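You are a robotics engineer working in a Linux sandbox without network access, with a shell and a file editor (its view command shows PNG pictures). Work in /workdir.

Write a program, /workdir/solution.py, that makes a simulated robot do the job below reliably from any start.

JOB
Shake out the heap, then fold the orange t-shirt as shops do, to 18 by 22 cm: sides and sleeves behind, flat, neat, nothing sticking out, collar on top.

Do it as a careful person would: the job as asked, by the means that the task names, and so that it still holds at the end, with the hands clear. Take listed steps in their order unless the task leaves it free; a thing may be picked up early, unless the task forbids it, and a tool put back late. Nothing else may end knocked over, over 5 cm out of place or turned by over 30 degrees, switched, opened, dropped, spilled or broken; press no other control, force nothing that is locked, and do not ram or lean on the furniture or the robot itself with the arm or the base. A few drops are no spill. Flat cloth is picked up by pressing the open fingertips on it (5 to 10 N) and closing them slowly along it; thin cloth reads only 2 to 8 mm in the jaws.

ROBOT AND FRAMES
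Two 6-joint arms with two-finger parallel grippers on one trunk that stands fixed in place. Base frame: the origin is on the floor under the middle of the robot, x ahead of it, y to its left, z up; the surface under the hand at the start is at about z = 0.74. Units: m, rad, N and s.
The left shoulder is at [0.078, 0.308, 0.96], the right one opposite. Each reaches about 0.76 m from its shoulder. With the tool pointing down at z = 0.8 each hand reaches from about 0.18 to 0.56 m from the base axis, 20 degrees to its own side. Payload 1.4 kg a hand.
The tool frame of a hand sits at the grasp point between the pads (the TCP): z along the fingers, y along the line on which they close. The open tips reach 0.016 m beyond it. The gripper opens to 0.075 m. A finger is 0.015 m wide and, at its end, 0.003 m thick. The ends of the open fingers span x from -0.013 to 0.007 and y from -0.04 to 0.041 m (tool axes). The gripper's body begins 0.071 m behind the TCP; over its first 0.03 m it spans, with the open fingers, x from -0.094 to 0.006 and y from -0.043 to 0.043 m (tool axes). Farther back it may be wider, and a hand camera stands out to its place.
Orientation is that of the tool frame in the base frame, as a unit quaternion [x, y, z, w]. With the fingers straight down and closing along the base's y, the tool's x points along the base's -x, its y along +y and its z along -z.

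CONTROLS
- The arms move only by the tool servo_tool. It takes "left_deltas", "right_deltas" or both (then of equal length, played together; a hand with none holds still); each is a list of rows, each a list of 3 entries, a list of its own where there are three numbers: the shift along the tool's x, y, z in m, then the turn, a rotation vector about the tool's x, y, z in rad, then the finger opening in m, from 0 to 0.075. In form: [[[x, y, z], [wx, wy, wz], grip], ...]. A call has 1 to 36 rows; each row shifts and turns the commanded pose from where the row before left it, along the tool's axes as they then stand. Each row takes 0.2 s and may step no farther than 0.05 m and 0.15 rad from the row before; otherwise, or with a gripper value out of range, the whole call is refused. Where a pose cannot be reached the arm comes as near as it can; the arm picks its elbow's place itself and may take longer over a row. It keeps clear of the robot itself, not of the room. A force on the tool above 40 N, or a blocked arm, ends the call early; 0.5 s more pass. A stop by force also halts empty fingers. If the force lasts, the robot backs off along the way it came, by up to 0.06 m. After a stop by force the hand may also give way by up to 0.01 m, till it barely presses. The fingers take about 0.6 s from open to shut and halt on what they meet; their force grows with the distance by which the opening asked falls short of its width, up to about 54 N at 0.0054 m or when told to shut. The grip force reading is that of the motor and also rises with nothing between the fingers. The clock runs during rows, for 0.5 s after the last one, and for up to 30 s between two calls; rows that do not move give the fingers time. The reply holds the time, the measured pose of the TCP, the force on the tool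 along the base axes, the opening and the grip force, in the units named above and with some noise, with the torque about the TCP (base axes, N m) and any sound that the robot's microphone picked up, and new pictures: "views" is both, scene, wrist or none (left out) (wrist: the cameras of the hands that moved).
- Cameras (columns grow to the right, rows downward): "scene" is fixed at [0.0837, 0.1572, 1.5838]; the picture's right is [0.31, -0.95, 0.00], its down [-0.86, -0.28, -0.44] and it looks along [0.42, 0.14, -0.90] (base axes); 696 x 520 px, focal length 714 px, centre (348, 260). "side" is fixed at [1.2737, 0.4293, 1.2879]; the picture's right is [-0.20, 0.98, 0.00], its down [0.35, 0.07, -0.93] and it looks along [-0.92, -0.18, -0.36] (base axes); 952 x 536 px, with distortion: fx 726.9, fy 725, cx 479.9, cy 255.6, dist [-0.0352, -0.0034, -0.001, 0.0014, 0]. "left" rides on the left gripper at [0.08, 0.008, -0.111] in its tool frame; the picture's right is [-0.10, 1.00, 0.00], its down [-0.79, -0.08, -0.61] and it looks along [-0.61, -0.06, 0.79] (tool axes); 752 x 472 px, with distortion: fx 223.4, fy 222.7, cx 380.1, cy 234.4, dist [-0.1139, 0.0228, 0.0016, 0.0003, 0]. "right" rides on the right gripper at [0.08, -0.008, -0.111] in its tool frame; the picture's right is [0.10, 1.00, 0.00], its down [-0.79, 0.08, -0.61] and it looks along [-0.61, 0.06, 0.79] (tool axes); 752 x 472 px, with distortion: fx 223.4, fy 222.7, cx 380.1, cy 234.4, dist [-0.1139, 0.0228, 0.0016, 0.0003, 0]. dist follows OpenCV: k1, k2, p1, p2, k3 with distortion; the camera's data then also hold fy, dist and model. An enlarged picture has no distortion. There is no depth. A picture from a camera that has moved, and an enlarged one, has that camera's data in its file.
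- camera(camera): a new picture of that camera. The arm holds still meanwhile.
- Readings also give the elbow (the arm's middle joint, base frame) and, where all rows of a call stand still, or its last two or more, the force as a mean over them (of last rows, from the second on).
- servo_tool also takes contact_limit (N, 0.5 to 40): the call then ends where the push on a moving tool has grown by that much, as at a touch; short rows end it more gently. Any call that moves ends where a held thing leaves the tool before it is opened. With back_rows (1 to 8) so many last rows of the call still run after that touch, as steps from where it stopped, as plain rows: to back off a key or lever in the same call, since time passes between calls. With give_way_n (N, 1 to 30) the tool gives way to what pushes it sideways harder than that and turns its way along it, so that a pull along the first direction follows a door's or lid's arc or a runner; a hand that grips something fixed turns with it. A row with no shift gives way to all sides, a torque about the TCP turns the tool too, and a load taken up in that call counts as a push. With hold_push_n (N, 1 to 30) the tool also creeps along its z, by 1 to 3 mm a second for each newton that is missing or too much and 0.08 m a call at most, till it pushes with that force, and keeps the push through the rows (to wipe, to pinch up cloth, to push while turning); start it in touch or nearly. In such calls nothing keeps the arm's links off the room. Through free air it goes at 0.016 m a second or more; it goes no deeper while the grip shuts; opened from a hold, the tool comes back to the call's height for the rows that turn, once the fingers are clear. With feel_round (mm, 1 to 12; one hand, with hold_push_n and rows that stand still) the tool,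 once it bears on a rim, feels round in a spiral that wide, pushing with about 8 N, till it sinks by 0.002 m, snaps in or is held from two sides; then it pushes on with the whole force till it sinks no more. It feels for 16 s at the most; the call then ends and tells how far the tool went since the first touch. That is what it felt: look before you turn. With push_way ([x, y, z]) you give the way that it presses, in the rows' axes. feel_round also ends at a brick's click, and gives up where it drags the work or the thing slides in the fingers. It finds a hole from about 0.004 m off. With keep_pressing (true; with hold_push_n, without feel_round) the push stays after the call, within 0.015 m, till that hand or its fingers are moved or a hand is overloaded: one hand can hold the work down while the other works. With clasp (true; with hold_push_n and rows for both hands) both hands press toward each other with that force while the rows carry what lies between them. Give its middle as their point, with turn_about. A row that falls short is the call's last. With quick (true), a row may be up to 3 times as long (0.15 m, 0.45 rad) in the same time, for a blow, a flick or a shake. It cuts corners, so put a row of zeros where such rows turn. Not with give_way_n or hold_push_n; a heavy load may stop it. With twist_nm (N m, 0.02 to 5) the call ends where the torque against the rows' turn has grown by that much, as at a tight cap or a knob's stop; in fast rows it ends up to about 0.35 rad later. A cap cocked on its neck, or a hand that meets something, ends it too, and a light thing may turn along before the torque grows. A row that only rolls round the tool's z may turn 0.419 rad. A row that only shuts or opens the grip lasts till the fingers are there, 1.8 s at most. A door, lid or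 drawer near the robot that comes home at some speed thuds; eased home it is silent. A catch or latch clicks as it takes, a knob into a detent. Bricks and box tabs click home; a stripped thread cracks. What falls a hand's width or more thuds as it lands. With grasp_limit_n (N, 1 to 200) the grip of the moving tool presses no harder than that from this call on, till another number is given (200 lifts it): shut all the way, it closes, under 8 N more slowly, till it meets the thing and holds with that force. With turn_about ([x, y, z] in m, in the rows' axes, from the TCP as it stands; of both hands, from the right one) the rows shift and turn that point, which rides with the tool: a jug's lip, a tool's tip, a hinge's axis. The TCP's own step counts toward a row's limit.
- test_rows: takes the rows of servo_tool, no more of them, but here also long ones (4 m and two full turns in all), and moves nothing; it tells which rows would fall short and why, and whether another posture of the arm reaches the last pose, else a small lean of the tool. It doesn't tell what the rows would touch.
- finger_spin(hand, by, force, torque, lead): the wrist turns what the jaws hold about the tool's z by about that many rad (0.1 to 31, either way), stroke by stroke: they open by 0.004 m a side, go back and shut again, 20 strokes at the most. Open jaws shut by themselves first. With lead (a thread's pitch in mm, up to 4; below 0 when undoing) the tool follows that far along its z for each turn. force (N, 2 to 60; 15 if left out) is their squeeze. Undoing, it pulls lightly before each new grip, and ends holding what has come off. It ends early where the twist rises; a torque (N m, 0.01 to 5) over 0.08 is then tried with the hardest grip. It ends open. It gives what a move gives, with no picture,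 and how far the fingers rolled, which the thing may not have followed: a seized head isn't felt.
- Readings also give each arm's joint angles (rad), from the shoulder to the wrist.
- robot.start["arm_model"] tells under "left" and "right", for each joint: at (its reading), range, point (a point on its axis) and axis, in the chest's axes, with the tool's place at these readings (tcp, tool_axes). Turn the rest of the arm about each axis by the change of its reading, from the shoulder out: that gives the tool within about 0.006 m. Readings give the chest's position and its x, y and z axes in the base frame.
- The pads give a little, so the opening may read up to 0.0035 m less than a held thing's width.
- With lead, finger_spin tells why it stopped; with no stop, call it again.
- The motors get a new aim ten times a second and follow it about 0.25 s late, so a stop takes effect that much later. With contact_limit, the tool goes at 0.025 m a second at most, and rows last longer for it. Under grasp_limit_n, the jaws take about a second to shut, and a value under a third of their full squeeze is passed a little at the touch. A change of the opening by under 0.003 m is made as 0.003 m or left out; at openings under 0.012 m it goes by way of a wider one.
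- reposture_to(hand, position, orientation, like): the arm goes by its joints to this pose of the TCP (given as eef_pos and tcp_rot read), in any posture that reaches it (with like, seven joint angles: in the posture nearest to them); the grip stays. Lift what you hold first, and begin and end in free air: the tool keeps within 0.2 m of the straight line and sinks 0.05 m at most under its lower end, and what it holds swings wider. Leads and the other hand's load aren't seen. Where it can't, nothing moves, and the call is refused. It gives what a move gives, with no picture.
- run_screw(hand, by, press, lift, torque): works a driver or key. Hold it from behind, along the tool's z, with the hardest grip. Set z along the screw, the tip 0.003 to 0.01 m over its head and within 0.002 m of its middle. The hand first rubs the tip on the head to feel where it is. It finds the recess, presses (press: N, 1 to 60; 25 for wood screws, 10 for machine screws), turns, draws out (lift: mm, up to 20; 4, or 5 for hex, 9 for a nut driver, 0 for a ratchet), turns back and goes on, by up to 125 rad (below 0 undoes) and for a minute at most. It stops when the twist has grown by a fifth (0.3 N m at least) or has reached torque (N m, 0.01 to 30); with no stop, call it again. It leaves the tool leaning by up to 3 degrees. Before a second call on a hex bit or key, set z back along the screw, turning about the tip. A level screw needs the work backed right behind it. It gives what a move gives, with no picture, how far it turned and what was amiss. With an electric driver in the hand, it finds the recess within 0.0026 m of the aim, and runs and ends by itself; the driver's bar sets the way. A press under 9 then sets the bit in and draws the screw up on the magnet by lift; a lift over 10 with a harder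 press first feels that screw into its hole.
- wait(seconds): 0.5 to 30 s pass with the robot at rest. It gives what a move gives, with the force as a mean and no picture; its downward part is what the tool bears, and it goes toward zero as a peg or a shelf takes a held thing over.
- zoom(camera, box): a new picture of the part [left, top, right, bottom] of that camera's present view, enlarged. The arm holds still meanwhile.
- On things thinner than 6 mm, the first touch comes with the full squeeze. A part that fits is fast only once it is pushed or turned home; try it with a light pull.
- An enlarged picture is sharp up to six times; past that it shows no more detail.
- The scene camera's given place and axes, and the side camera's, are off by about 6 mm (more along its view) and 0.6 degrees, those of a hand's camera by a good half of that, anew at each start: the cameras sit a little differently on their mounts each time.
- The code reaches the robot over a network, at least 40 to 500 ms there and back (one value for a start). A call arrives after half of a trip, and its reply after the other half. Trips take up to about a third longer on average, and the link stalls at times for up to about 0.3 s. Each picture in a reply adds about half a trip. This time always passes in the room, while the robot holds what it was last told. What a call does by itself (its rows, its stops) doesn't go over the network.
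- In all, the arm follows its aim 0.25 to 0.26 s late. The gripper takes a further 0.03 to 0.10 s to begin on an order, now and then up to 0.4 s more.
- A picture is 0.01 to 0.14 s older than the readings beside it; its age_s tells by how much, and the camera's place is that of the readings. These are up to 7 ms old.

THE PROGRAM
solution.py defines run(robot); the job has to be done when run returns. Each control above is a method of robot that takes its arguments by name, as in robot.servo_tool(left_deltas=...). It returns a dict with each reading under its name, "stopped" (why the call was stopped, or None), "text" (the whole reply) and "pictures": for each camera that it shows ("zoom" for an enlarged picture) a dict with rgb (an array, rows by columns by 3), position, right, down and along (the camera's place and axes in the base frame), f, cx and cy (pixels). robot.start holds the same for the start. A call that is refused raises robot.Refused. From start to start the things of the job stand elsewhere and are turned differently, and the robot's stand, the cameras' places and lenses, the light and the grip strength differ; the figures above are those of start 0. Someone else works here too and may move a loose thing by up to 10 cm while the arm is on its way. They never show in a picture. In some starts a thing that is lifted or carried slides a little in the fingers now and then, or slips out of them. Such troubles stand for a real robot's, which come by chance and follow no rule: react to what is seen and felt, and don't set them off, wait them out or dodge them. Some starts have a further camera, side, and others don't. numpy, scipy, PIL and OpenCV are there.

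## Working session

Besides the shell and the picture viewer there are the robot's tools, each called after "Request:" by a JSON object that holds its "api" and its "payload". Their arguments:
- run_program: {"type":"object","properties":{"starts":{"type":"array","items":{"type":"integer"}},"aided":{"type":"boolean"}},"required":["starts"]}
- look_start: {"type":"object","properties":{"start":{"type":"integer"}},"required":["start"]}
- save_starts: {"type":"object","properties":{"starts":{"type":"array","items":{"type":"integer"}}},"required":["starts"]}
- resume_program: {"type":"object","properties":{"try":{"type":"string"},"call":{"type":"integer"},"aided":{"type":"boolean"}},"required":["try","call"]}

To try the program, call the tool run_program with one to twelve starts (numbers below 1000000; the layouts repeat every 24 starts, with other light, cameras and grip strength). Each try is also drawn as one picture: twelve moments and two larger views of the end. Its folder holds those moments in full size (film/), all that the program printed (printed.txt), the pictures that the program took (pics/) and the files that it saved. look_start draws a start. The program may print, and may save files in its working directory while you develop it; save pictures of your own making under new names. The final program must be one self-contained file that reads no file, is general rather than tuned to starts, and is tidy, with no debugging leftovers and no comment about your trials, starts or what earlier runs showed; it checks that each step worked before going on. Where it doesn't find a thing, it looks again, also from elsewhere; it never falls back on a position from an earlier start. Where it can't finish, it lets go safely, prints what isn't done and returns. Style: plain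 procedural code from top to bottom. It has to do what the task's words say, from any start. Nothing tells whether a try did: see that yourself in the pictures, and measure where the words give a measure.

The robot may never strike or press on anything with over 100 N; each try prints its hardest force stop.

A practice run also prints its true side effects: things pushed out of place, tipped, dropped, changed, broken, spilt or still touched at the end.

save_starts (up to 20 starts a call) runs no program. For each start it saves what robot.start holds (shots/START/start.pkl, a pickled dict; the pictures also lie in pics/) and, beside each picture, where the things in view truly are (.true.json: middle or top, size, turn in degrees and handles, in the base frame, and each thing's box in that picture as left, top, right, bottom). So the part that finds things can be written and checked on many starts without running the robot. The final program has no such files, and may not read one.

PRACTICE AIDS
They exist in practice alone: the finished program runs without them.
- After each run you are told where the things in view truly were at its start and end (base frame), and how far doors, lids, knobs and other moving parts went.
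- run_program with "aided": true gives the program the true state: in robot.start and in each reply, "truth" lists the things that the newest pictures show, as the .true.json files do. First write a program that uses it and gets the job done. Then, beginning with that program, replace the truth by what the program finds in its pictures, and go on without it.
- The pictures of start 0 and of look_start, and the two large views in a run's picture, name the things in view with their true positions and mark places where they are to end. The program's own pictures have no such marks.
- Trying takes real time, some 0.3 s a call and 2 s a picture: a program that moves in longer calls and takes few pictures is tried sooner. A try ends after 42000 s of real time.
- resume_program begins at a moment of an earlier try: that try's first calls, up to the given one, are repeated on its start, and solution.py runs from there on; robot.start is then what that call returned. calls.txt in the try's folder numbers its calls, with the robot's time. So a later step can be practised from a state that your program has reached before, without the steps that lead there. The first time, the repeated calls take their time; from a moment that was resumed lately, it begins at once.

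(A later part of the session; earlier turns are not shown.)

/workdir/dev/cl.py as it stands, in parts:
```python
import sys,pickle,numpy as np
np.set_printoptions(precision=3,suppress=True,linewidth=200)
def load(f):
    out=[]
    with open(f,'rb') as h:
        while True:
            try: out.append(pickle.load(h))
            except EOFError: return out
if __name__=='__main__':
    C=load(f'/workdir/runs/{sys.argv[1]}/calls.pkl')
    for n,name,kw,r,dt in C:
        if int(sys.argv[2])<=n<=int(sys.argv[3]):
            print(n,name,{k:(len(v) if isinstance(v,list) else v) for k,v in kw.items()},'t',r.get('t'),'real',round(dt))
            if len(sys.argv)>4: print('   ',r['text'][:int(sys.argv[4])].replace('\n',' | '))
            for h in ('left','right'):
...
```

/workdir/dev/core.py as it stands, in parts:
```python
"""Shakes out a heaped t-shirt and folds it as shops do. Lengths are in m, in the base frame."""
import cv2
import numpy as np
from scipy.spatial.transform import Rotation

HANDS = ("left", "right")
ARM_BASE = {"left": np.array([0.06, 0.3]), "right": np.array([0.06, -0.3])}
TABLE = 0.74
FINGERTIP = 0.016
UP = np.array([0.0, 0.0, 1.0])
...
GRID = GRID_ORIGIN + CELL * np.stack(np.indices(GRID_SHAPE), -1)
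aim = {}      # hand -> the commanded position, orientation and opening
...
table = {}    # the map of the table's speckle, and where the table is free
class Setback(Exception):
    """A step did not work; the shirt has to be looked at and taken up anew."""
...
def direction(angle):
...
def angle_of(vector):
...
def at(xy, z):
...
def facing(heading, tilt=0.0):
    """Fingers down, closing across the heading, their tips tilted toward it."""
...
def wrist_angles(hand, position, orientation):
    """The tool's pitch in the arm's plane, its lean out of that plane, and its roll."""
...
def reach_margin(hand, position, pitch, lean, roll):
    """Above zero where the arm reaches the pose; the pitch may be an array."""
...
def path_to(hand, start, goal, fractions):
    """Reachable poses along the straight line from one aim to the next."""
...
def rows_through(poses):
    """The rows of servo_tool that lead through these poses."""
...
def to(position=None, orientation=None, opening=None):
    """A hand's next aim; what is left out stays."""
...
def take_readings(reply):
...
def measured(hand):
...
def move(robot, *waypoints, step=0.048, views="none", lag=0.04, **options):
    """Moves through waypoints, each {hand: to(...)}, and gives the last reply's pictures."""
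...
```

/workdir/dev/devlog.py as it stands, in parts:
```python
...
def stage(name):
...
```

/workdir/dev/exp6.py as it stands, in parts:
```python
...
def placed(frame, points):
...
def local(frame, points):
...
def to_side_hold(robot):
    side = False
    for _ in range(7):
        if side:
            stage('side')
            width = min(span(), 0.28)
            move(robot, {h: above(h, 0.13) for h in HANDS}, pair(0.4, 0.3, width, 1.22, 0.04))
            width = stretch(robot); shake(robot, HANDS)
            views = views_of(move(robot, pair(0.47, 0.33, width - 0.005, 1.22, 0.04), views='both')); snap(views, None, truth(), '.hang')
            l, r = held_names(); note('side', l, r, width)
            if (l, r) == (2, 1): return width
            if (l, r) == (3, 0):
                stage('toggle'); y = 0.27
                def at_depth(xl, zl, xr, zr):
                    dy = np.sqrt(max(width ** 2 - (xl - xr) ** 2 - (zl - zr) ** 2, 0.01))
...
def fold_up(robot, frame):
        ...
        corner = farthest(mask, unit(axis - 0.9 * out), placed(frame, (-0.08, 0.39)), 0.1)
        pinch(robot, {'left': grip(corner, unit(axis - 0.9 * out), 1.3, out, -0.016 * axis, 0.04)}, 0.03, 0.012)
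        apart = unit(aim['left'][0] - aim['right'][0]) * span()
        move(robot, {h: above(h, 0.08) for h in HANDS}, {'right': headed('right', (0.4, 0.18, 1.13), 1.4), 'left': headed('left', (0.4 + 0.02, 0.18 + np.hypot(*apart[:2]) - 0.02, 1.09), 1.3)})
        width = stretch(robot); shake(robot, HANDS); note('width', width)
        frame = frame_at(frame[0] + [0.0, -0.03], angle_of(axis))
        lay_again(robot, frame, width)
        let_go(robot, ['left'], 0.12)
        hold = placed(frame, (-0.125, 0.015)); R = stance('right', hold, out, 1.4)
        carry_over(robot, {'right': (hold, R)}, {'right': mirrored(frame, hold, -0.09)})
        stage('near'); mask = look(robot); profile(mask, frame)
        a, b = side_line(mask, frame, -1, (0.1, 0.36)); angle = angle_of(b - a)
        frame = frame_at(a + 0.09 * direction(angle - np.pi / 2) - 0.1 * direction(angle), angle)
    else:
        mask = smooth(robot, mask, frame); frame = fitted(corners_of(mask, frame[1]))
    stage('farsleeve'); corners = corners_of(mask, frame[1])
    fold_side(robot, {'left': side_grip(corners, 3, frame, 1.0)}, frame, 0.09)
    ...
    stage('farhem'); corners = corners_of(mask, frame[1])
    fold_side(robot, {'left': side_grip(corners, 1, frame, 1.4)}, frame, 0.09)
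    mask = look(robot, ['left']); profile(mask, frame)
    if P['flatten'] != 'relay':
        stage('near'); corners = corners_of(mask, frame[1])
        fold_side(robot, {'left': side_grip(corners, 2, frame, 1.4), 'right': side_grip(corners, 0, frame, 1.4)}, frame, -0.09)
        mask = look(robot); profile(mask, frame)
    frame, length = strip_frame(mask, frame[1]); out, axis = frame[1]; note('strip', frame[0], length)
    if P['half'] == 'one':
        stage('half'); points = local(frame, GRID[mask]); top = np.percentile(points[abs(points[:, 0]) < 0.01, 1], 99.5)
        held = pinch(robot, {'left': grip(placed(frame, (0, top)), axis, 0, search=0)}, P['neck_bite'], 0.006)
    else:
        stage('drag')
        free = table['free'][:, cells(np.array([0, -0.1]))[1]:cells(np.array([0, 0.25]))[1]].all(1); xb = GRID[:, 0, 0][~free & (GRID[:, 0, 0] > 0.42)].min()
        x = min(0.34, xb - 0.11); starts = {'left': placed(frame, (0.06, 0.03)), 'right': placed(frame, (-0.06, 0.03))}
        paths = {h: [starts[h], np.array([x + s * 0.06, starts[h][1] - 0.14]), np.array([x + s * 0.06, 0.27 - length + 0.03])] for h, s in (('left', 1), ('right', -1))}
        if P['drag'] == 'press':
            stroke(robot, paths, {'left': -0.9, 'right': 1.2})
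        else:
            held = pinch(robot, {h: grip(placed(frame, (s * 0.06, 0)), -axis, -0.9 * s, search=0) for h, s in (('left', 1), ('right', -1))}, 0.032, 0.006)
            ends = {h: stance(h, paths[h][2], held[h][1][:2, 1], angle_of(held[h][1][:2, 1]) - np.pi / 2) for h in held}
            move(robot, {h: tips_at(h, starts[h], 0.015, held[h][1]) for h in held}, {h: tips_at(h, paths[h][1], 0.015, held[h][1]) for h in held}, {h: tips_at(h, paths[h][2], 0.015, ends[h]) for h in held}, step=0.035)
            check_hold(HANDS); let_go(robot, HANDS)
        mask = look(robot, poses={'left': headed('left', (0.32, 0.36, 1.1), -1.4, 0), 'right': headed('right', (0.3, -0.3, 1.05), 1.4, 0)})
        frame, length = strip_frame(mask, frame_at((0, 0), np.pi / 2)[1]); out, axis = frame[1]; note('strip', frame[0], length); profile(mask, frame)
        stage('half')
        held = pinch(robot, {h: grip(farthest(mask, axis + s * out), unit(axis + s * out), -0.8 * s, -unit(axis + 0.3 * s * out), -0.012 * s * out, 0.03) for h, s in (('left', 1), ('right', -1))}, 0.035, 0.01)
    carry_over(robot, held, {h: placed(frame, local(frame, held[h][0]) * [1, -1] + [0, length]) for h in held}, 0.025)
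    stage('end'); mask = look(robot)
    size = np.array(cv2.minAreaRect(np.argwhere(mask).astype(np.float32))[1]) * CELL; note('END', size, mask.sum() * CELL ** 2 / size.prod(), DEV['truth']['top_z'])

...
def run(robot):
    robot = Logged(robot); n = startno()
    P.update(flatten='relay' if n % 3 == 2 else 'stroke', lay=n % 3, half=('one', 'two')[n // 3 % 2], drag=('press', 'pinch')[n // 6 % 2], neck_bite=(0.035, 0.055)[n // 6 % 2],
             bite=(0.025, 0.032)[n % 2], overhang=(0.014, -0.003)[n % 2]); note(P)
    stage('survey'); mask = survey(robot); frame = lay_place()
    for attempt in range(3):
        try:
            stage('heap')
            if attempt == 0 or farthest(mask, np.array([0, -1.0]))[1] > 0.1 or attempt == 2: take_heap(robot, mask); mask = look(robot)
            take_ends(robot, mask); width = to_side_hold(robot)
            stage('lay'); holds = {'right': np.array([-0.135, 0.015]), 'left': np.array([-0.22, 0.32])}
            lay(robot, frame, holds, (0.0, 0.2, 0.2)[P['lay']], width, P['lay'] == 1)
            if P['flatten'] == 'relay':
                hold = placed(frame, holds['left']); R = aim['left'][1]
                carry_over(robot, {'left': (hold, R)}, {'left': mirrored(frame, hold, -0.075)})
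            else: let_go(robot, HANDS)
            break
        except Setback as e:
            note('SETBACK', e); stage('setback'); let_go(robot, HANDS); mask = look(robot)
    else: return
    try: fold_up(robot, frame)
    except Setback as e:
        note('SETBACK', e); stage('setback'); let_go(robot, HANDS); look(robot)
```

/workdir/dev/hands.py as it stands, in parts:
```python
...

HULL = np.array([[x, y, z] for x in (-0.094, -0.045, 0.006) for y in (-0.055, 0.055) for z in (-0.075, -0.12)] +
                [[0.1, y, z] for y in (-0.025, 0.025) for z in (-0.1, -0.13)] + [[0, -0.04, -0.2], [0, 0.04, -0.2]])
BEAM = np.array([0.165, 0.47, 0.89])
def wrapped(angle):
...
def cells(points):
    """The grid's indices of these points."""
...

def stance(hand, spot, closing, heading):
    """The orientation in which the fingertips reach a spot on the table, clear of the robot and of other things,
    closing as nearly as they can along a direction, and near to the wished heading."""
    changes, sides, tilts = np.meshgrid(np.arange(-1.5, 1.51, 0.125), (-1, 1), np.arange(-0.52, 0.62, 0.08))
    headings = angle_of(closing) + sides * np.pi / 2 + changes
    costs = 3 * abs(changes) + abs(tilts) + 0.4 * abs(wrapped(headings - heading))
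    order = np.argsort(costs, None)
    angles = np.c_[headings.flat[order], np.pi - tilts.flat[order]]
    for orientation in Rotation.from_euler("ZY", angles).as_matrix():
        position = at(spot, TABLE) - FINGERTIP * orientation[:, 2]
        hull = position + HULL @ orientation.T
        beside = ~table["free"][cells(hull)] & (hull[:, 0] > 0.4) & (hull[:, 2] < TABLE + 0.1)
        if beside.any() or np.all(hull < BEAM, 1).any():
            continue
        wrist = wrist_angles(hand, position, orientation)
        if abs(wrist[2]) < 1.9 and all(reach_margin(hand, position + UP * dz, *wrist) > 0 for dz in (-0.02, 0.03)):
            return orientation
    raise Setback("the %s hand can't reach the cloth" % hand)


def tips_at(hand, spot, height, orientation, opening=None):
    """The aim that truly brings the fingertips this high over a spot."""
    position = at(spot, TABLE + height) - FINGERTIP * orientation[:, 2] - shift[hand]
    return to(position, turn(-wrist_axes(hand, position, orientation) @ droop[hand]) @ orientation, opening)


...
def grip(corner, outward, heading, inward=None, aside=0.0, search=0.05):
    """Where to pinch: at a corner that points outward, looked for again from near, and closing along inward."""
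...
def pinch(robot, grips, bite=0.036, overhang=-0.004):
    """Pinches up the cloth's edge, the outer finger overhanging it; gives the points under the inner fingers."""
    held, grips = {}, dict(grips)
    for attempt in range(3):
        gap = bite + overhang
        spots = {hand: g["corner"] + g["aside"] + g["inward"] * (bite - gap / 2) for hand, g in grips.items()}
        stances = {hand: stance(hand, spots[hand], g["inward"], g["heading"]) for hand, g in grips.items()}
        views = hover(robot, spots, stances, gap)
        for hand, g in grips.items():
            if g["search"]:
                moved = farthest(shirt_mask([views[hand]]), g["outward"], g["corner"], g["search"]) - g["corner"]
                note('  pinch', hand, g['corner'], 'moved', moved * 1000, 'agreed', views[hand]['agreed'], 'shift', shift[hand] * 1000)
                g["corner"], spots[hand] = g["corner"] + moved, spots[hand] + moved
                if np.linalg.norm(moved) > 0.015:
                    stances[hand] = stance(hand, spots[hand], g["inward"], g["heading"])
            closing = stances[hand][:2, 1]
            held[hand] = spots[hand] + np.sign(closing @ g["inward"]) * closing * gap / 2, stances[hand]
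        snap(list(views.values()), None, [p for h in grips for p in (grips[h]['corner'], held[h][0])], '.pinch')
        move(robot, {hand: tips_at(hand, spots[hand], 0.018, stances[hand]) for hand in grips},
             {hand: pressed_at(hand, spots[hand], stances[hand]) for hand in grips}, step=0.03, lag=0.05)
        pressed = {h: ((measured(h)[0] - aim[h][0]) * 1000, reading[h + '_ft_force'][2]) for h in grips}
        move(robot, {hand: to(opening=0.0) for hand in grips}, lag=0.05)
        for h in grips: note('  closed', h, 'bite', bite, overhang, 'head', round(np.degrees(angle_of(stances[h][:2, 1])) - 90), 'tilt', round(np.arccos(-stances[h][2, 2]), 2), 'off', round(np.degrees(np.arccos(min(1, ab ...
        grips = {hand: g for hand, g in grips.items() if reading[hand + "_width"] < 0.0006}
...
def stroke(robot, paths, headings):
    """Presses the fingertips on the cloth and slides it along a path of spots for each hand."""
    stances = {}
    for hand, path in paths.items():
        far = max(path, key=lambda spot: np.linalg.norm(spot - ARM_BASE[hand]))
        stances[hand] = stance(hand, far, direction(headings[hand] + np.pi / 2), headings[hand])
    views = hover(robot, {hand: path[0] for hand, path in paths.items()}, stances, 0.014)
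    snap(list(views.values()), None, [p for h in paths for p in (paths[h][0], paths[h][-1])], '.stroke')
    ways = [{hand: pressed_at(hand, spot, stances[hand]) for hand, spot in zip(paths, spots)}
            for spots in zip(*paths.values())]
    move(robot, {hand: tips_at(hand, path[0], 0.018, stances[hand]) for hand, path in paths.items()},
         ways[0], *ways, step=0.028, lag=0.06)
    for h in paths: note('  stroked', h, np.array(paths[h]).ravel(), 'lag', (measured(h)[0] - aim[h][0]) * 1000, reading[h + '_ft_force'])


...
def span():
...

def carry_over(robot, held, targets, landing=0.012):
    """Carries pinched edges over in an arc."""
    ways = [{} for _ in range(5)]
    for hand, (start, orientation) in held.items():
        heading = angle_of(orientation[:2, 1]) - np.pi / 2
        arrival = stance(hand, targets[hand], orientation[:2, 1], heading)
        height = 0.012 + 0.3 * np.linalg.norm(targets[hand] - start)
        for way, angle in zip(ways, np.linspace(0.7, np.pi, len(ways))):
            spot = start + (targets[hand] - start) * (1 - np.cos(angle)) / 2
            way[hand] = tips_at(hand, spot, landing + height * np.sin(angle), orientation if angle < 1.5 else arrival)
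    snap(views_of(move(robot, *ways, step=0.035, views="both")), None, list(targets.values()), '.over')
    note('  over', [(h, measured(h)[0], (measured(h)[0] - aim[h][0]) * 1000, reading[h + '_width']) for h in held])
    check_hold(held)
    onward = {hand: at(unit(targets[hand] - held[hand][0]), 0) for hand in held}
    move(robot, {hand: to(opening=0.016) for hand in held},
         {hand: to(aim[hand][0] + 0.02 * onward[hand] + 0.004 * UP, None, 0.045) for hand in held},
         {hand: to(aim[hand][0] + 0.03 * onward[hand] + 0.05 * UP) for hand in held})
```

```bash
cd /workdir/dev; python - <<'E'
s=open('hands.py').read()
old=s[s.index('def stance(hand, spot, closing, heading):'):s.index('def tips_at(')]
new='''def ways_to_stand(hand, spot, closing, heading):
    """The best orientations in which the fingertips reach a spot on the table, clear of the robot's beam and of
    other things, closing as nearly as they can along a direction and near to the wished heading; with their costs."""
    changes, sides, tilts = np.meshgrid(np.arange(-1.5, 1.51, 0.125), (-1, 1), np.arange(-0.52, 0.62, 0.08))
    headings = angle_of(closing) + sides * np.pi / 2 + changes
    costs = (3 * abs(changes) + abs(tilts) + 0.4 * abs(wrapped(headings - heading))).ravel()
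    orientations = Rotation.from_euler("ZY", np.c_[headings.ravel(), np.pi - tilts.ravel()]).as_matrix()
    positions = at(spot, TABLE) - FINGERTIP * orientations[:, :, 2]
    hulls = positions[:, None] + HULL @ orientations.transpose(0, 2, 1)
    touching = ~table["free"][cells(hulls)] & (hulls[..., 0] > 0.4) & (hulls[..., 2] < TABLE + 0.1)
    clear = ~np.any(touching | np.all(hulls < BEAM, 2), 1)
    ways = []
    for k in sorted(np.flatnonzero(clear), key=costs.__getitem__):
        wrist = wrist_angles(hand, positions[k], orientations[k])
        if abs(wrist[2]) < 1.9 and all(reach_margin(hand, positions[k] + UP * dz, *wrist) > 0 for dz in (-0.02, 0.03)):
            ways.append((costs[k], orientations[k], hulls[k]))
            if len(ways) == 60:
                break
    return ways


def stances_for(wishes):
    """An orientation for each hand's wish (spot, closing, heading), so that the hands keep clear of each other."""
    ways = [ways_to_stand(hand, *wishes[hand]) if hand in wishes else
            [(0, aim[hand][1], aim[hand][0] + HULL @ aim[hand][1].T)] for hand in HANDS]
    for left, right in sorted(product(*ways), key=lambda both: both[0][0] + both[1][0]):
        if cdist(left[2], right[2]).min() > 0.05:
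            return {hand: way[1] for hand, way in zip(HANDS, (left, right)) if hand in wishes}
    raise Setback("the hands can't reach the cloth")


'''
s=s.replace(old,new)
s=s.replace('for y in (-0.055, 0.055) for z in (-0.075, -0.12)]','for y in (-0.055, 0, 0.055) for z in (-0.075, -0.12)]')
s=s.replace('''        stances = {hand: stance(hand, spots[hand], g["inward"], g["heading"]) for hand, g in grips.items()}
''','''        stances = stances_for({hand: (spots[hand], g["inward"], g["heading"]) for hand, g in grips.items()})
''')
s=s.replace('''        for hand, g in grips.items():
            if g["search"]:
''','''        moves = []
        for hand, g in grips.items():
            if g["search"]:
''')
s=s.replace('''                if np.linalg.norm(moved) > 0.015:
                    stances[hand] = stance(hand, spots[hand], g["inward"], g["heading"])
''','''                moves.append(np.linalg.norm(moved))
        if max(moves, default=0) > 0.015:
            stances = stances_for({hand: (spots[hand], g["inward"], g["heading"]) for hand, g in grips.items()})
        for hand, g in grips.items():
''')
s=s.replace('''    stances = {}
    for hand, path in paths.items():
        far = max(path, key=lambda spot: np.linalg.norm(spot - ARM_BASE[hand]))
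        stances[hand] = stance(hand, far, direction(headings[hand] + np.pi / 2), headings[hand])
''','''    stances = stances_for({hand: (max(path, key=lambda spot: np.linalg.norm(spot - ARM_BASE[hand])),
                                  direction(headings[hand] + np.pi / 2), headings[hand]) for hand, path in paths.items()})
''')
s=s.replace('''    for hand, (start, orientation) in held.items():
        heading = angle_of(orientation[:2, 1]) - np.pi / 2
        arrival = stance(hand, targets[hand], orientation[:2, 1], heading)
''','''    arrivals = stances_for({hand: (targets[hand], orientation[:2, 1], angle_of(orientation[:2, 1]) - np.pi / 2)
                            for hand, (_, orientation) in held.items()})
    for hand, (start, orientation) in held.items():
        arrival = arrivals[hand]
''')
open('hands.py','w').write(s)
s=open('core.py').read()
s=s.replace('import cv2\nimport numpy as np\n','from itertools import product\n\nimport cv2\nimport numpy as np\nfrom scipy.spatial.distance import cdist\n')
open('core.py','w').write(s)
s=open('exp6.py').read()
s=s.replace("R = stance('right', hold, out, 1.4)","R = stances_for({'right': (hold, out, 1.4)})['right']")
s=s.replace("ends = {h: stance(h, paths[h][2], held[h][1][:2, 1], angle_of(held[h][1][:2, 1]) - np.pi / 2) for h in held}","ends = stances_for({h: (paths[h][2], held[h][1][:2, 1], angle_of(held[h][1][:2, 1]) - np.pi / 2) for h in held})")
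s=s.replace("width = min(span(), 0.28)\n","width = 0.27\n")
open('exp6.py','w').write(s)
E
cat core.py hands.py exp6.py devlog.py > ../solution.py; for n in 0 1 2 3 9; do python mock.py $n 2>&1 | awk '{k=$1" "$2" "$4; if(c[$1" "$2]++<2)print}' ; done
```

```text
CLOSE pair 57.3 0.035
CLOSE pair 57.3 0.044
0 time 161.00000000000009
CLOSE pair 57.3 0.035
CLOSE pair 57.3 0.044
1 time 162.50000000000009
CLOSE pair 57.3 0.035
CLOSE pair 57.3 0.044
2 time 167.7000000000001
[71 t159.9] SETBACK the hands can't reach the cloth
CLOSE pair 57.3 0.035
CLOSE pair 57.3 0.044
CLOSE drag 148.2 0.025
CLOSE drag 148.2 0.025
3 time 164.50000000000009
[68 t148.2] SETBACK the hands can't reach the cloth
CLOSE pair 57.3 0.035
CLOSE pair 57.3 0.044
9 time 150.8000000000001
```

```bash
cd /workdir/dev; cat > exp7.py <<'E'

def run(robot):
    take_readings(robot.start)
    for hand in HANDS:
        aim[hand] = measured(hand) + (0.0,)
    def probe(name, L, R, way):
        path = {'left': path_to('left', aim['left'], L, np.arange(1, 5) / 4), 'right': path_to('right', aim['right'], R, np.arange(1, 5) / 4)}
        for k in range(1, 31):
            path['left'].append(path['left'][-1]); path['right'].append((R[0] + np.array(way) * 0.006 * k, R[1], 0.0))
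        r = robot.test_rows(**{h + '_deltas': rows_through([aim[h]] + path[h]) for h in HANDS})
        with open('log.txt', 'a') as f: print(name, r['text'][:700], file=f)
    z = 0.86
    move(robot, {'left': to((0.36, 0.3, z), facing(-0.3), 0.0), 'right': to((0.36, -0.2, z), facing(0.3), 0.0)})
    P = lambda x, y, h, t=0.0: (np.array([x, y, z]), facing(h, t), 0.0)
    probe('facing 0.32', P(0.36, 0.16, -1.3), P(0.36, -0.16, 1.3), (0, 1, 0))
    probe('parallel 0.24', P(0.36, 0.12, 0), P(0.36, -0.12, 0), (0, 1, 0))
    probe('apart 0.28', P(0.36, 0.14, 0.5), P(0.36, -0.14, -0.5), (0, 1, 0))
    probe('alongx 0.22', P(0.42, 0.05, -1.57), P(0.2, 0.05, 1.57), (1, 0, 0))
    probe('alongx R far 0.2', P(0.24, 0.0, -1.57), P(0.44, 0.0, 1.57), (-1, 0, 0))
    probe('alongx 45 0.22', P(0.42, 0.05, -0.8), P(0.2, 0.05, 1.57), (1, 0, 0))
E
cat core.py exp7.py > ../solution.py
```

```text
(no output)
```

Request:
{"api": "run_program", "payload": {"starts": [0], "aided": true}}

```text
start 0: the program ran to its end; ended at 3 s after 7 calls; force stops 0; side effects: none; picture: runs/009_start0/film.png
truly, at the start (base frame, m): orange t-shirt middle [0.417, 0.351, 0.772], its own corners (two of the hem, then the upper outer ends) [[0.496, 0.355, 0.741], [0.424, 0.346, 0.741], [0.368, 0.449, 0.741], [0.472, 0.274, 0.741]], the middle of its top edge [0.333, 0.373, 0.745], 20% lying open; red mailer left inner wall middle [0.34, -0.158, 0.741], turned to 0.0 degrees (shut 90.0, open 0.0); red mailer left wall top middle [0.34, -0.193, 0.741], turned to 0.0 degrees (shut 90.0, open 0.0); red mailer left outer wall middle [0.34, -0.229, 0.741], turned to -0.0 degrees (shut 90.0, open 0.0); red mailer left front ear middle [0.255, -0.241, 0.741], turned to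 -0.0 degrees (shut 90.0, open 0.0); red mailer left back ear middle [0.425, -0.241, 0.741], turned to 0.0 degrees (shut 90.0, open 0.0); red mailer left lid wing middle [0.511, -0.249, 0.741], turned to 0.0 degrees (shut 90.0, open 0.0); enamel basin middle [0.654, 0.015, 0.78], turned -88.0 degrees; red mailer front wall middle [0.254, -0.35, 0.741], turned to 0.0 degrees (shut 90.0, open 0.0)
truly, at the end (base frame, m): orange t-shirt middle [0.417, 0.351, 0.772], its own corners (two of the hem, then the upper outer ends) [[0.496, 0.355, 0.741], [0.424, 0.346, 0.741], [0.368, 0.449, 0.741], [0.472, 0.274, 0.741]], the middle of its top edge [0.333, 0.373, 0.745], 20% lying open; red mailer left wall top middle [0.34, -0.193, 0.741], turned to 0.0 degrees (shut 90.0, open 0.0); red mailer left outer wall middle [0.34, -0.229, 0.741], turned to -0.0 degrees (shut 90.0, open 0.0); red mailer left inner wall middle [0.34, -0.158, 0.741], turned to 0.0 degrees (shut 90.0, open 0.0); red mailer left back ear middle [0.425, -0.241, 0.741], turned to 0.0 degrees (shut 90.0, open 0.0); red mailer left front ear middle [0.255, -0.241, 0.741], turned to -0.0 degrees (shut 90.0, open 0.0); red mailer middle [0.34, -0.35, 0.741], turned -90.0 degrees; red mailer left lid wing middle [0.511, -0.249, 0.741], turned to 0.0 degrees (shut 90.0, open 0.0); red mailer back wall middle [0.427, -0.35, 0.741], turned to -0.0 degrees (shut 90.0, open 0.0); red mailer front wall middle [0.254, -0.35, 0.741], turned to 0.0 degrees (shut 90.0, open 0.0); red mailer lid middle [0.511, -0.35, 0.741], turned to -0.0 degrees (shut 90.0, open 0.0); red mailer right back ear middle [0.425, -0.459, 0.741], turned to 0.0 degrees (shut 90.0, open 0.0); red mailer right outer wall middle [0.34, -0.471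, 0.741], turned to -0.0 degrees (shut 90.0, open 0.0); red mailer right front ear middle [0.255, -0.459, 0.741], turned to -0.0 degrees (shut 90.0, open 0.0); red mailer tuck flap middle [0.593, -0.35, 0.741], turned to -0.0 degrees (shut 90.0, open 0.0); red mailer right lid wing middle [0.511, -0.451, 0.741], turned to 0.0 degrees (shut 90.0, open 0.0)
truly, parts that move: red mailer left inner wall turns from 90 (shut) to 0 (open) degrees: 0 at the start, 0 to 0 on the way, 0 at the end; red mailer left wall top turns from 90 (shut) to 0 (open) degrees: 0 at the start, 0 to 0 on the way, 0 at the end; red mailer left outer wall turns from 90 (shut) to 0 (open) degrees: -0 at the start, -0 to -0 on the way, -0 at the end; red mailer left front ear turns from 90 (shut) to 0 (open) degrees: -0 at the start, -0 to -0 on the way, -0 at the end; red mailer left back ear turns from 90 (shut) to 0 (open) degrees: 0 at the start, 0 to 0 on the way, 0 at the end; red mailer left lid wing turns from 90 (shut) to 0 (open) degrees: 0 at the start, 0 to 0 on the way, 0 at the end; red mailer front wall turns from 90 (shut) to 0 (open) degrees: 0 at the start, 0 to 0 on the way, 0 at the end; red mailer back wall turns from 90 (shut) to 0 (open) degrees: -0 at the start, -0 to -0 on the way, -0 at the end
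```

```bash
cut -c1-600 /workdir/runs/009_start0/log.txt
```

```text
facing 0.32 right hand would fall short: row 20, 21, 22, 23, 24, 25, 26, 27, 28, 29, 30, 31, 32, 33, 34 (row 20: the arm would meet the other arm; short by 0.01 m and 0.0 rad; another posture of the arm reaches the last pose)
parallel 0.24 right hand would fall short: row 21, 22, 23, 24, 25, 26, 27, 28, 29, 30, 31, 32, 33, 34 (row 21: the arm would meet the other arm; short by 0.005 m and 0.0 rad; another posture of the arm reaches the last pose)
apart 0.28 every row is in reach
alongx 0.22 left hand would fall short: row 4, 5 (row 4: the arm would meet the other arm; short by 0.018 m and 0.07 rad; another posture of the arm reaches the last pose)
right hand would fall short: row 4 (row 4: the arm would meet the other arm; short by 0.011 m and 0.035 rad; another posture of the arm reaches the last pose)
alongx R far 0.2 left hand would fall short: row 4, 5 (row 4: the arm would meet the other arm; short by 0.036 m and 0.122 rad; another posture of the arm reaches the last pose)
right hand would fall short: row 4, 5 (row 4: the arm would meet the other arm; short by 0.019 m and 0.087 rad; another posture of the arm reaches the last pose)
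alongx 45 0.22 left hand would fall short: row 4, 5 (row 4: the arm would meet the other arm; short by 0.018 m and 0.017 rad; another posture of the arm reaches the last pose)
right hand would fall short: row 4 (row 4: the arm would meet the other arm; short by 0.013 m and 0.052 rad; another posture of the arm reaches the last pose)
```

```bash
cd /workdir/dev; python - <<'E'
import glob,re
from cl import load
for run in sorted(glob.glob('/workdir/runs/008_start*')):
    C=load(run+'/calls.pkl')
    for c in C:
        t=c[3].get('text','')
        if 'other arm' in t or 'would meet' in t or 'itself' in t:
            i=max(t.find('other arm'),t.find('would meet'))
            print(run[-7:],c[0],[round(x,2) for x in c[3]['left_eef_pos']],[round(x,2) for x in c[3]['right_eef_pos']],t[max(0,i-80):i+60].replace('\n',' '))
E
grep -h -i "pair\|side\|toggle" /workdir/runs/008_start2[4-7]/log.txt | cut -c1-220 | head -30; sed -n '/def to_side/,/^def /p' exp5.py | head -60
```

```text
start24 10 [0.36, 0.52, 1.15] [0.27, 0.24, 0.83] ht hand out of reach, approached as far as the arm can: row 16 (row 16: the arm would meet the robot's body; short by 0.024 m and 0.017 rad)
start24 11 [0.36, 0.52, 1.15] [0.27, 0.24, 0.83] ight hand out of reach, approached as far as the arm can: row 1 (row 1: the arm would meet the robot's body; short by 0.02 m and 0.017 rad) 
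start27 19 [0.36, 0.52, 1.15] [0.27, 0.21, 0.83] ht hand out of reach, approached as far as the arm can: row 17 (row 17: the arm would meet the robot's body; short by 0.019 m and 0.017 rad)
start27 20 [0.36, 0.52, 1.15] [0.27, 0.21, 0.83] ight hand out of reach, approached as far as the arm can: row 1 (row 1: the arm would meet the robot's body; short by 0.02 m and 0.0 rad) ri
start31 10 [0.36, 0.52, 1.15] [0.27, 0.23, 0.83] ht hand out of reach, approached as far as the arm can: row 17 (row 17: the arm would meet the robot's body; short by 0.021 m and 0.017 rad)
start31 11 [0.36, 0.52, 1.15] [0.27, 0.23, 0.83] ight hand out of reach, approached as far as the arm can: row 1 (row 1: the arm would meet the robot's body; short by 0.019 m and 0.0 rad) r
start32 11 [0.36, 0.52, 1.15] [0.25, 0.23, 0.81] ight hand out of reach, approached as far as the arm can: row 1 (row 1: the arm would meet the robot's body; short by 0.021 m and 0.017 rad)
start33 35 [0.42, 0.07, 0.9] [0.45, -0.13, 0.88] reach, approached as far as the arm can: row 10 (row 10: the arm would meet the other arm; short by 0.019 m and 0.087 rad) right_eef_pos: [0
start34 19 [0.23, 0.2, 0.76] [0.31, -0.22, 0.88] left hand out of reach, approached as far as the arm can: row 3 (row 3: the arm would meet the robot's body; short by 0.01 m and 0.0 rad) ri
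def to_side_hold(robot):
    for _ in range(4):
        width = min(span(), 0.42)
        move(robot, {h: above(h, 0.15) for h in HANDS}, pair(0.3, 0.09, width, 1.2))
        width = stretch(robot); shake(robot, HANDS)
        y = 0.33 - width / 2
        views = views_of(move(robot, pair(0.22, y, width, 1.18), pair(0.25, y, width, 1.08), pair(0.45, y, width, 0.88), views='both'))
        mask = shirt_mask(views); T = truth(); l, r = held_names(); snap('pair', views, mask, T); note('pair', l, r, width, T.tolist())
        if l in (2, 3) and r == 3 - l: return
        if l in (2, 3) and r != l - 2: hand, k = 'right', 3 - l
        elif r in (0, 1): hand, k = 'left', 3 - r
        else: hand, k = 'left', 2 + int(np.argmin(T[2:4, 0]))
        other = HANDS[hand == 'left']
        outward = unit(T[k, :2] - np.array([0.42, y + 0.3 * (T[k, 1] - y)]))
        tip, outward = tip_of(mask, outward, T[k, :2], 0.05)
        let_go(robot, [hand]); move(robot, {hand: above(hand, 0.05)})
        pinch(robot, {hand: (tip, outward, angle_of(aim[other][0][:2] - tip), True)}, 'regrasp')
        if (hand == 'right') or r in (0, 1): return

def shirt_frame():
```

```bash
cd /workdir/dev; for r in 24 25 26 27 28 29 30 33; do echo == $r; cut -c1-200 /workdir/runs/008_start$r/log.txt | grep -i "holds\|pair\|regrasp" | head -8; done; ls /workdir/runs/008_start25/snaps | head -40; cat sn.py
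```

```text
== 24
== 25
== 26
== 27
== 28
== 29
[29 t75.7]    holds left [0.25  0.023 0.282 0.491 0.414]
[29 t75.7]    holds right [0.328 0.518 0.447 0.023 0.222]
[29 t75.7] pair 1 3 0.5270303995119829 [[0.417, 0.11, 0.742], [0.459, 0.332, 0.861], [0.242, 0.185, 0.742], [0.453, -0.173, 0.861], [0.335, -0.056, 0.742]]
[31 t78.7] regrasp left [0.248 0.19 ] [-0.841  0.541] heading [ 237.267 -122.733] tilt 0.17 extra 0.0
[56 t132.2]    holds left [0.436 0.224 0.02  0.467 0.249]
[56 t132.2]    holds right [0.232 0.424 0.47  0.01  0.242]
[56 t132.2] pair 2 3 0.49276341354557607 [[0.288, -0.062, 0.742], [0.305, 0.221, 0.741], [0.451, 0.317, 0.859], [0.45, -0.149, 0.872], [0.479, 0.079, 0.815]]
[58 t135.2] regrasp right [0.293 0.218] [-0.65  0.76] heading [400.577  40.577] tilt 0.36 extra 0.0
== 30
[28 t68.3]    holds left [0.248 0.145 0.16  0.391 0.236]
[28 t68.3]    holds right [0.268 0.379 0.476 0.022 0.257]
[28 t68.3] pair -1 3 0.42261102621176916 [[0.359, 0.131, 0.75], [0.516, 0.27, 0.76], [0.392, 0.368, 0.741], [0.451, -0.071, 0.862], [0.395, 0.131, 0.751]]
[30 t70.9] regrasp left [0.396 0.383] [-0.537  0.844] heading [392.46  32.46] tilt 0.03 extra 0.0
[44 t94.3]    holds left [0.477 0.24  0.023 0.514 0.285]
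[44 t94.3]    holds right [0.231 0.436 0.519 0.019 0.275]
[44 t94.3] pair 2 3 0.5446085556498385 [[0.292, -0.109, 0.742], [0.304, 0.183, 0.746], [0.456, 0.314, 0.856], [0.45, -0.194, 0.864], [0.437, 0.052, 0.781]]
[46 t96.8] regrasp right [0.302 0.178] [-0.622  0.783] heading [398.438  38.438] tilt 0.23 extra 0.0
== 33
[32 t72.8]    holds left [0.02  0.195 0.429 0.257 0.427]
[32 t72.8]    holds right [0.429 0.372 0.161 0.274 0.084]
[32 t72.8] pair 0 4 0.45918767034098407 [[0.454, 0.309, 0.859], [0.355, 0.214, 0.743], [0.376, -0.083, 0.741], [0.388, 0.109, 0.741], [0.455, -0.102, 0.797]]
[34 t75.4] regrasp left [ 0.405 -0.103] [ 0.154 -0.988] heading [8.868 8.868] tilt 0.17 extra 0.0
002_survey.png
009_line1.png
011_setback.png
015_setback.png
import sys,glob,cv2,numpy as np
from vis import sheet
# usage: sn.py out cols scale pattern...
ims=[]
for pat in sys.argv[4:]:
    for f in sorted(glob.glob('/workdir/runs/'+pat)):
        im=cv2.imread(f)[:,:,::-1].copy()
        if 'snaps' in f:
            im=np.ascontiguousarray(im[30:385,60:580]); cv2.putText(im,f.split('/')[3].split('start')[1]+' '+f.split('/')[-1][:-4],(5,20),0,0.7,(255,255,0),2)
        ims.append(im)
sheet(ims,int(sys.argv[2]),sys.argv[1],float(sys.argv[3]))
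```

```bash
cd /workdir/dev; python - <<'E'
s=open('exp6.py').read()
a=s.index("    if P['half'] == 'one':"); b=s.index("    stage('end')")
s=s[:a]+'''    stage('half'); points = local(frame, GRID[mask]); top = np.percentile(points[abs(points[:, 0]) < 0.01, 1], 99.5)
    if P['half'] < 3: held = pinch(robot, {'left': grip(placed(frame, (0, top)), axis, 0, search=0)}, (0.032, 0.032, 0.055)[P['half']], 0.008)
    else:
        held = pinch(robot, {'left': grip(placed(frame, (0.022, top - 0.015)), out, 1.5, search=0)}, 0.044, 0.0)
        held = {'left': (placed(frame, (0, top - 0.015)), held['left'][1])}
    carry_over(robot, held, {h: placed(frame, local(frame, held[h][0]) * [1, -1] + [0, length]) for h in held}, 0.025, (0.33, 0.17, 0.25, 0.25)[P['half']])
'''+s[b:]
s=s.replace("half=('one', 'two')[n // 3 % 2], drag=('press', 'pinch')[n // 6 % 2], neck_bite=(0.035, 0.055)[n // 6 % 2],","half=n // 3 % 4,")
open('exp6.py','w').write(s)
s=open('hands.py').read()
s=s.replace("def carry_over(robot, held, targets, landing=0.012):","def carry_over(robot, held, targets, landing=0.012, arch=0.3):").replace("0.012 + 0.3 * np.linalg.norm(targets","0.012 + arch * np.linalg.norm(targets")
open('hands.py','w').write(s)
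E
cat core.py hands.py exp6.py devlog.py > ../solution.py; for b in 0.46,0.25,0.85 0.45,0.08,0.70 0.54,0.2,0.75; do for n in 0 1 2 9; do BASIN=$b python mock.py $n 2>&1 | awk '{if(c[$1" "$2]++<1)print}' | grep -v "CLOSE pair"; done; grep place /tmp/000_start0/log.txt; done
```

```text
0 time 161.00000000000009
1 time 162.9000000000001
2 time 168.10000000000014
9 time 163.20000000000007
[2 t5.0] place [0.379 0.261] 98.0 [-0.006  0.    -0.063 -0.135 -0.21  -0.204 -0.119 -0.132  0.006  0.001 -0.003  0.005 -0.006]
[43 t91.5] place [0.379 0.261] 98.0 [-0.006  0.    -0.063 -0.135 -0.21  -0.204 -0.119 -0.132  0.006  0.001 -0.003  0.005 -0.006]
0 time 160.8000000000001
1 time 161.90000000000012
2 time 167.5000000000001
9 time 161.80000000000013
[2 t5.0] place [0.37  0.225] 92.0 [-0.118 -0.118 -0.176 -0.244 -0.231 -0.116 -0.009 -0.011 -0.014 -0.022  0.006  0.001  0.003]
[43 t91.5] place [0.37  0.225] 92.0 [-0.118 -0.118 -0.176 -0.244 -0.231 -0.116 -0.009 -0.011 -0.014 -0.022  0.006  0.001  0.003]
0 time 161.00000000000009
1 time 162.50000000000009
2 time 167.7000000000001
9 time 162.6000000000001
[2 t5.0] place [0.379 0.246] 96.0 [-0.049 -0.068 -0.108 -0.162 -0.235 -0.13  -0.036 -0.046 -0.003 -0.009 -0.003  0.005 -0.   ]
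[43 t91.5] place [0.379 0.246] 96.0 [-0.049 -0.068 -0.108 -0.162 -0.235 -0.13  -0.036 -0.046 -0.003 -0.009 -0.003  0.005 -0.   ]
```

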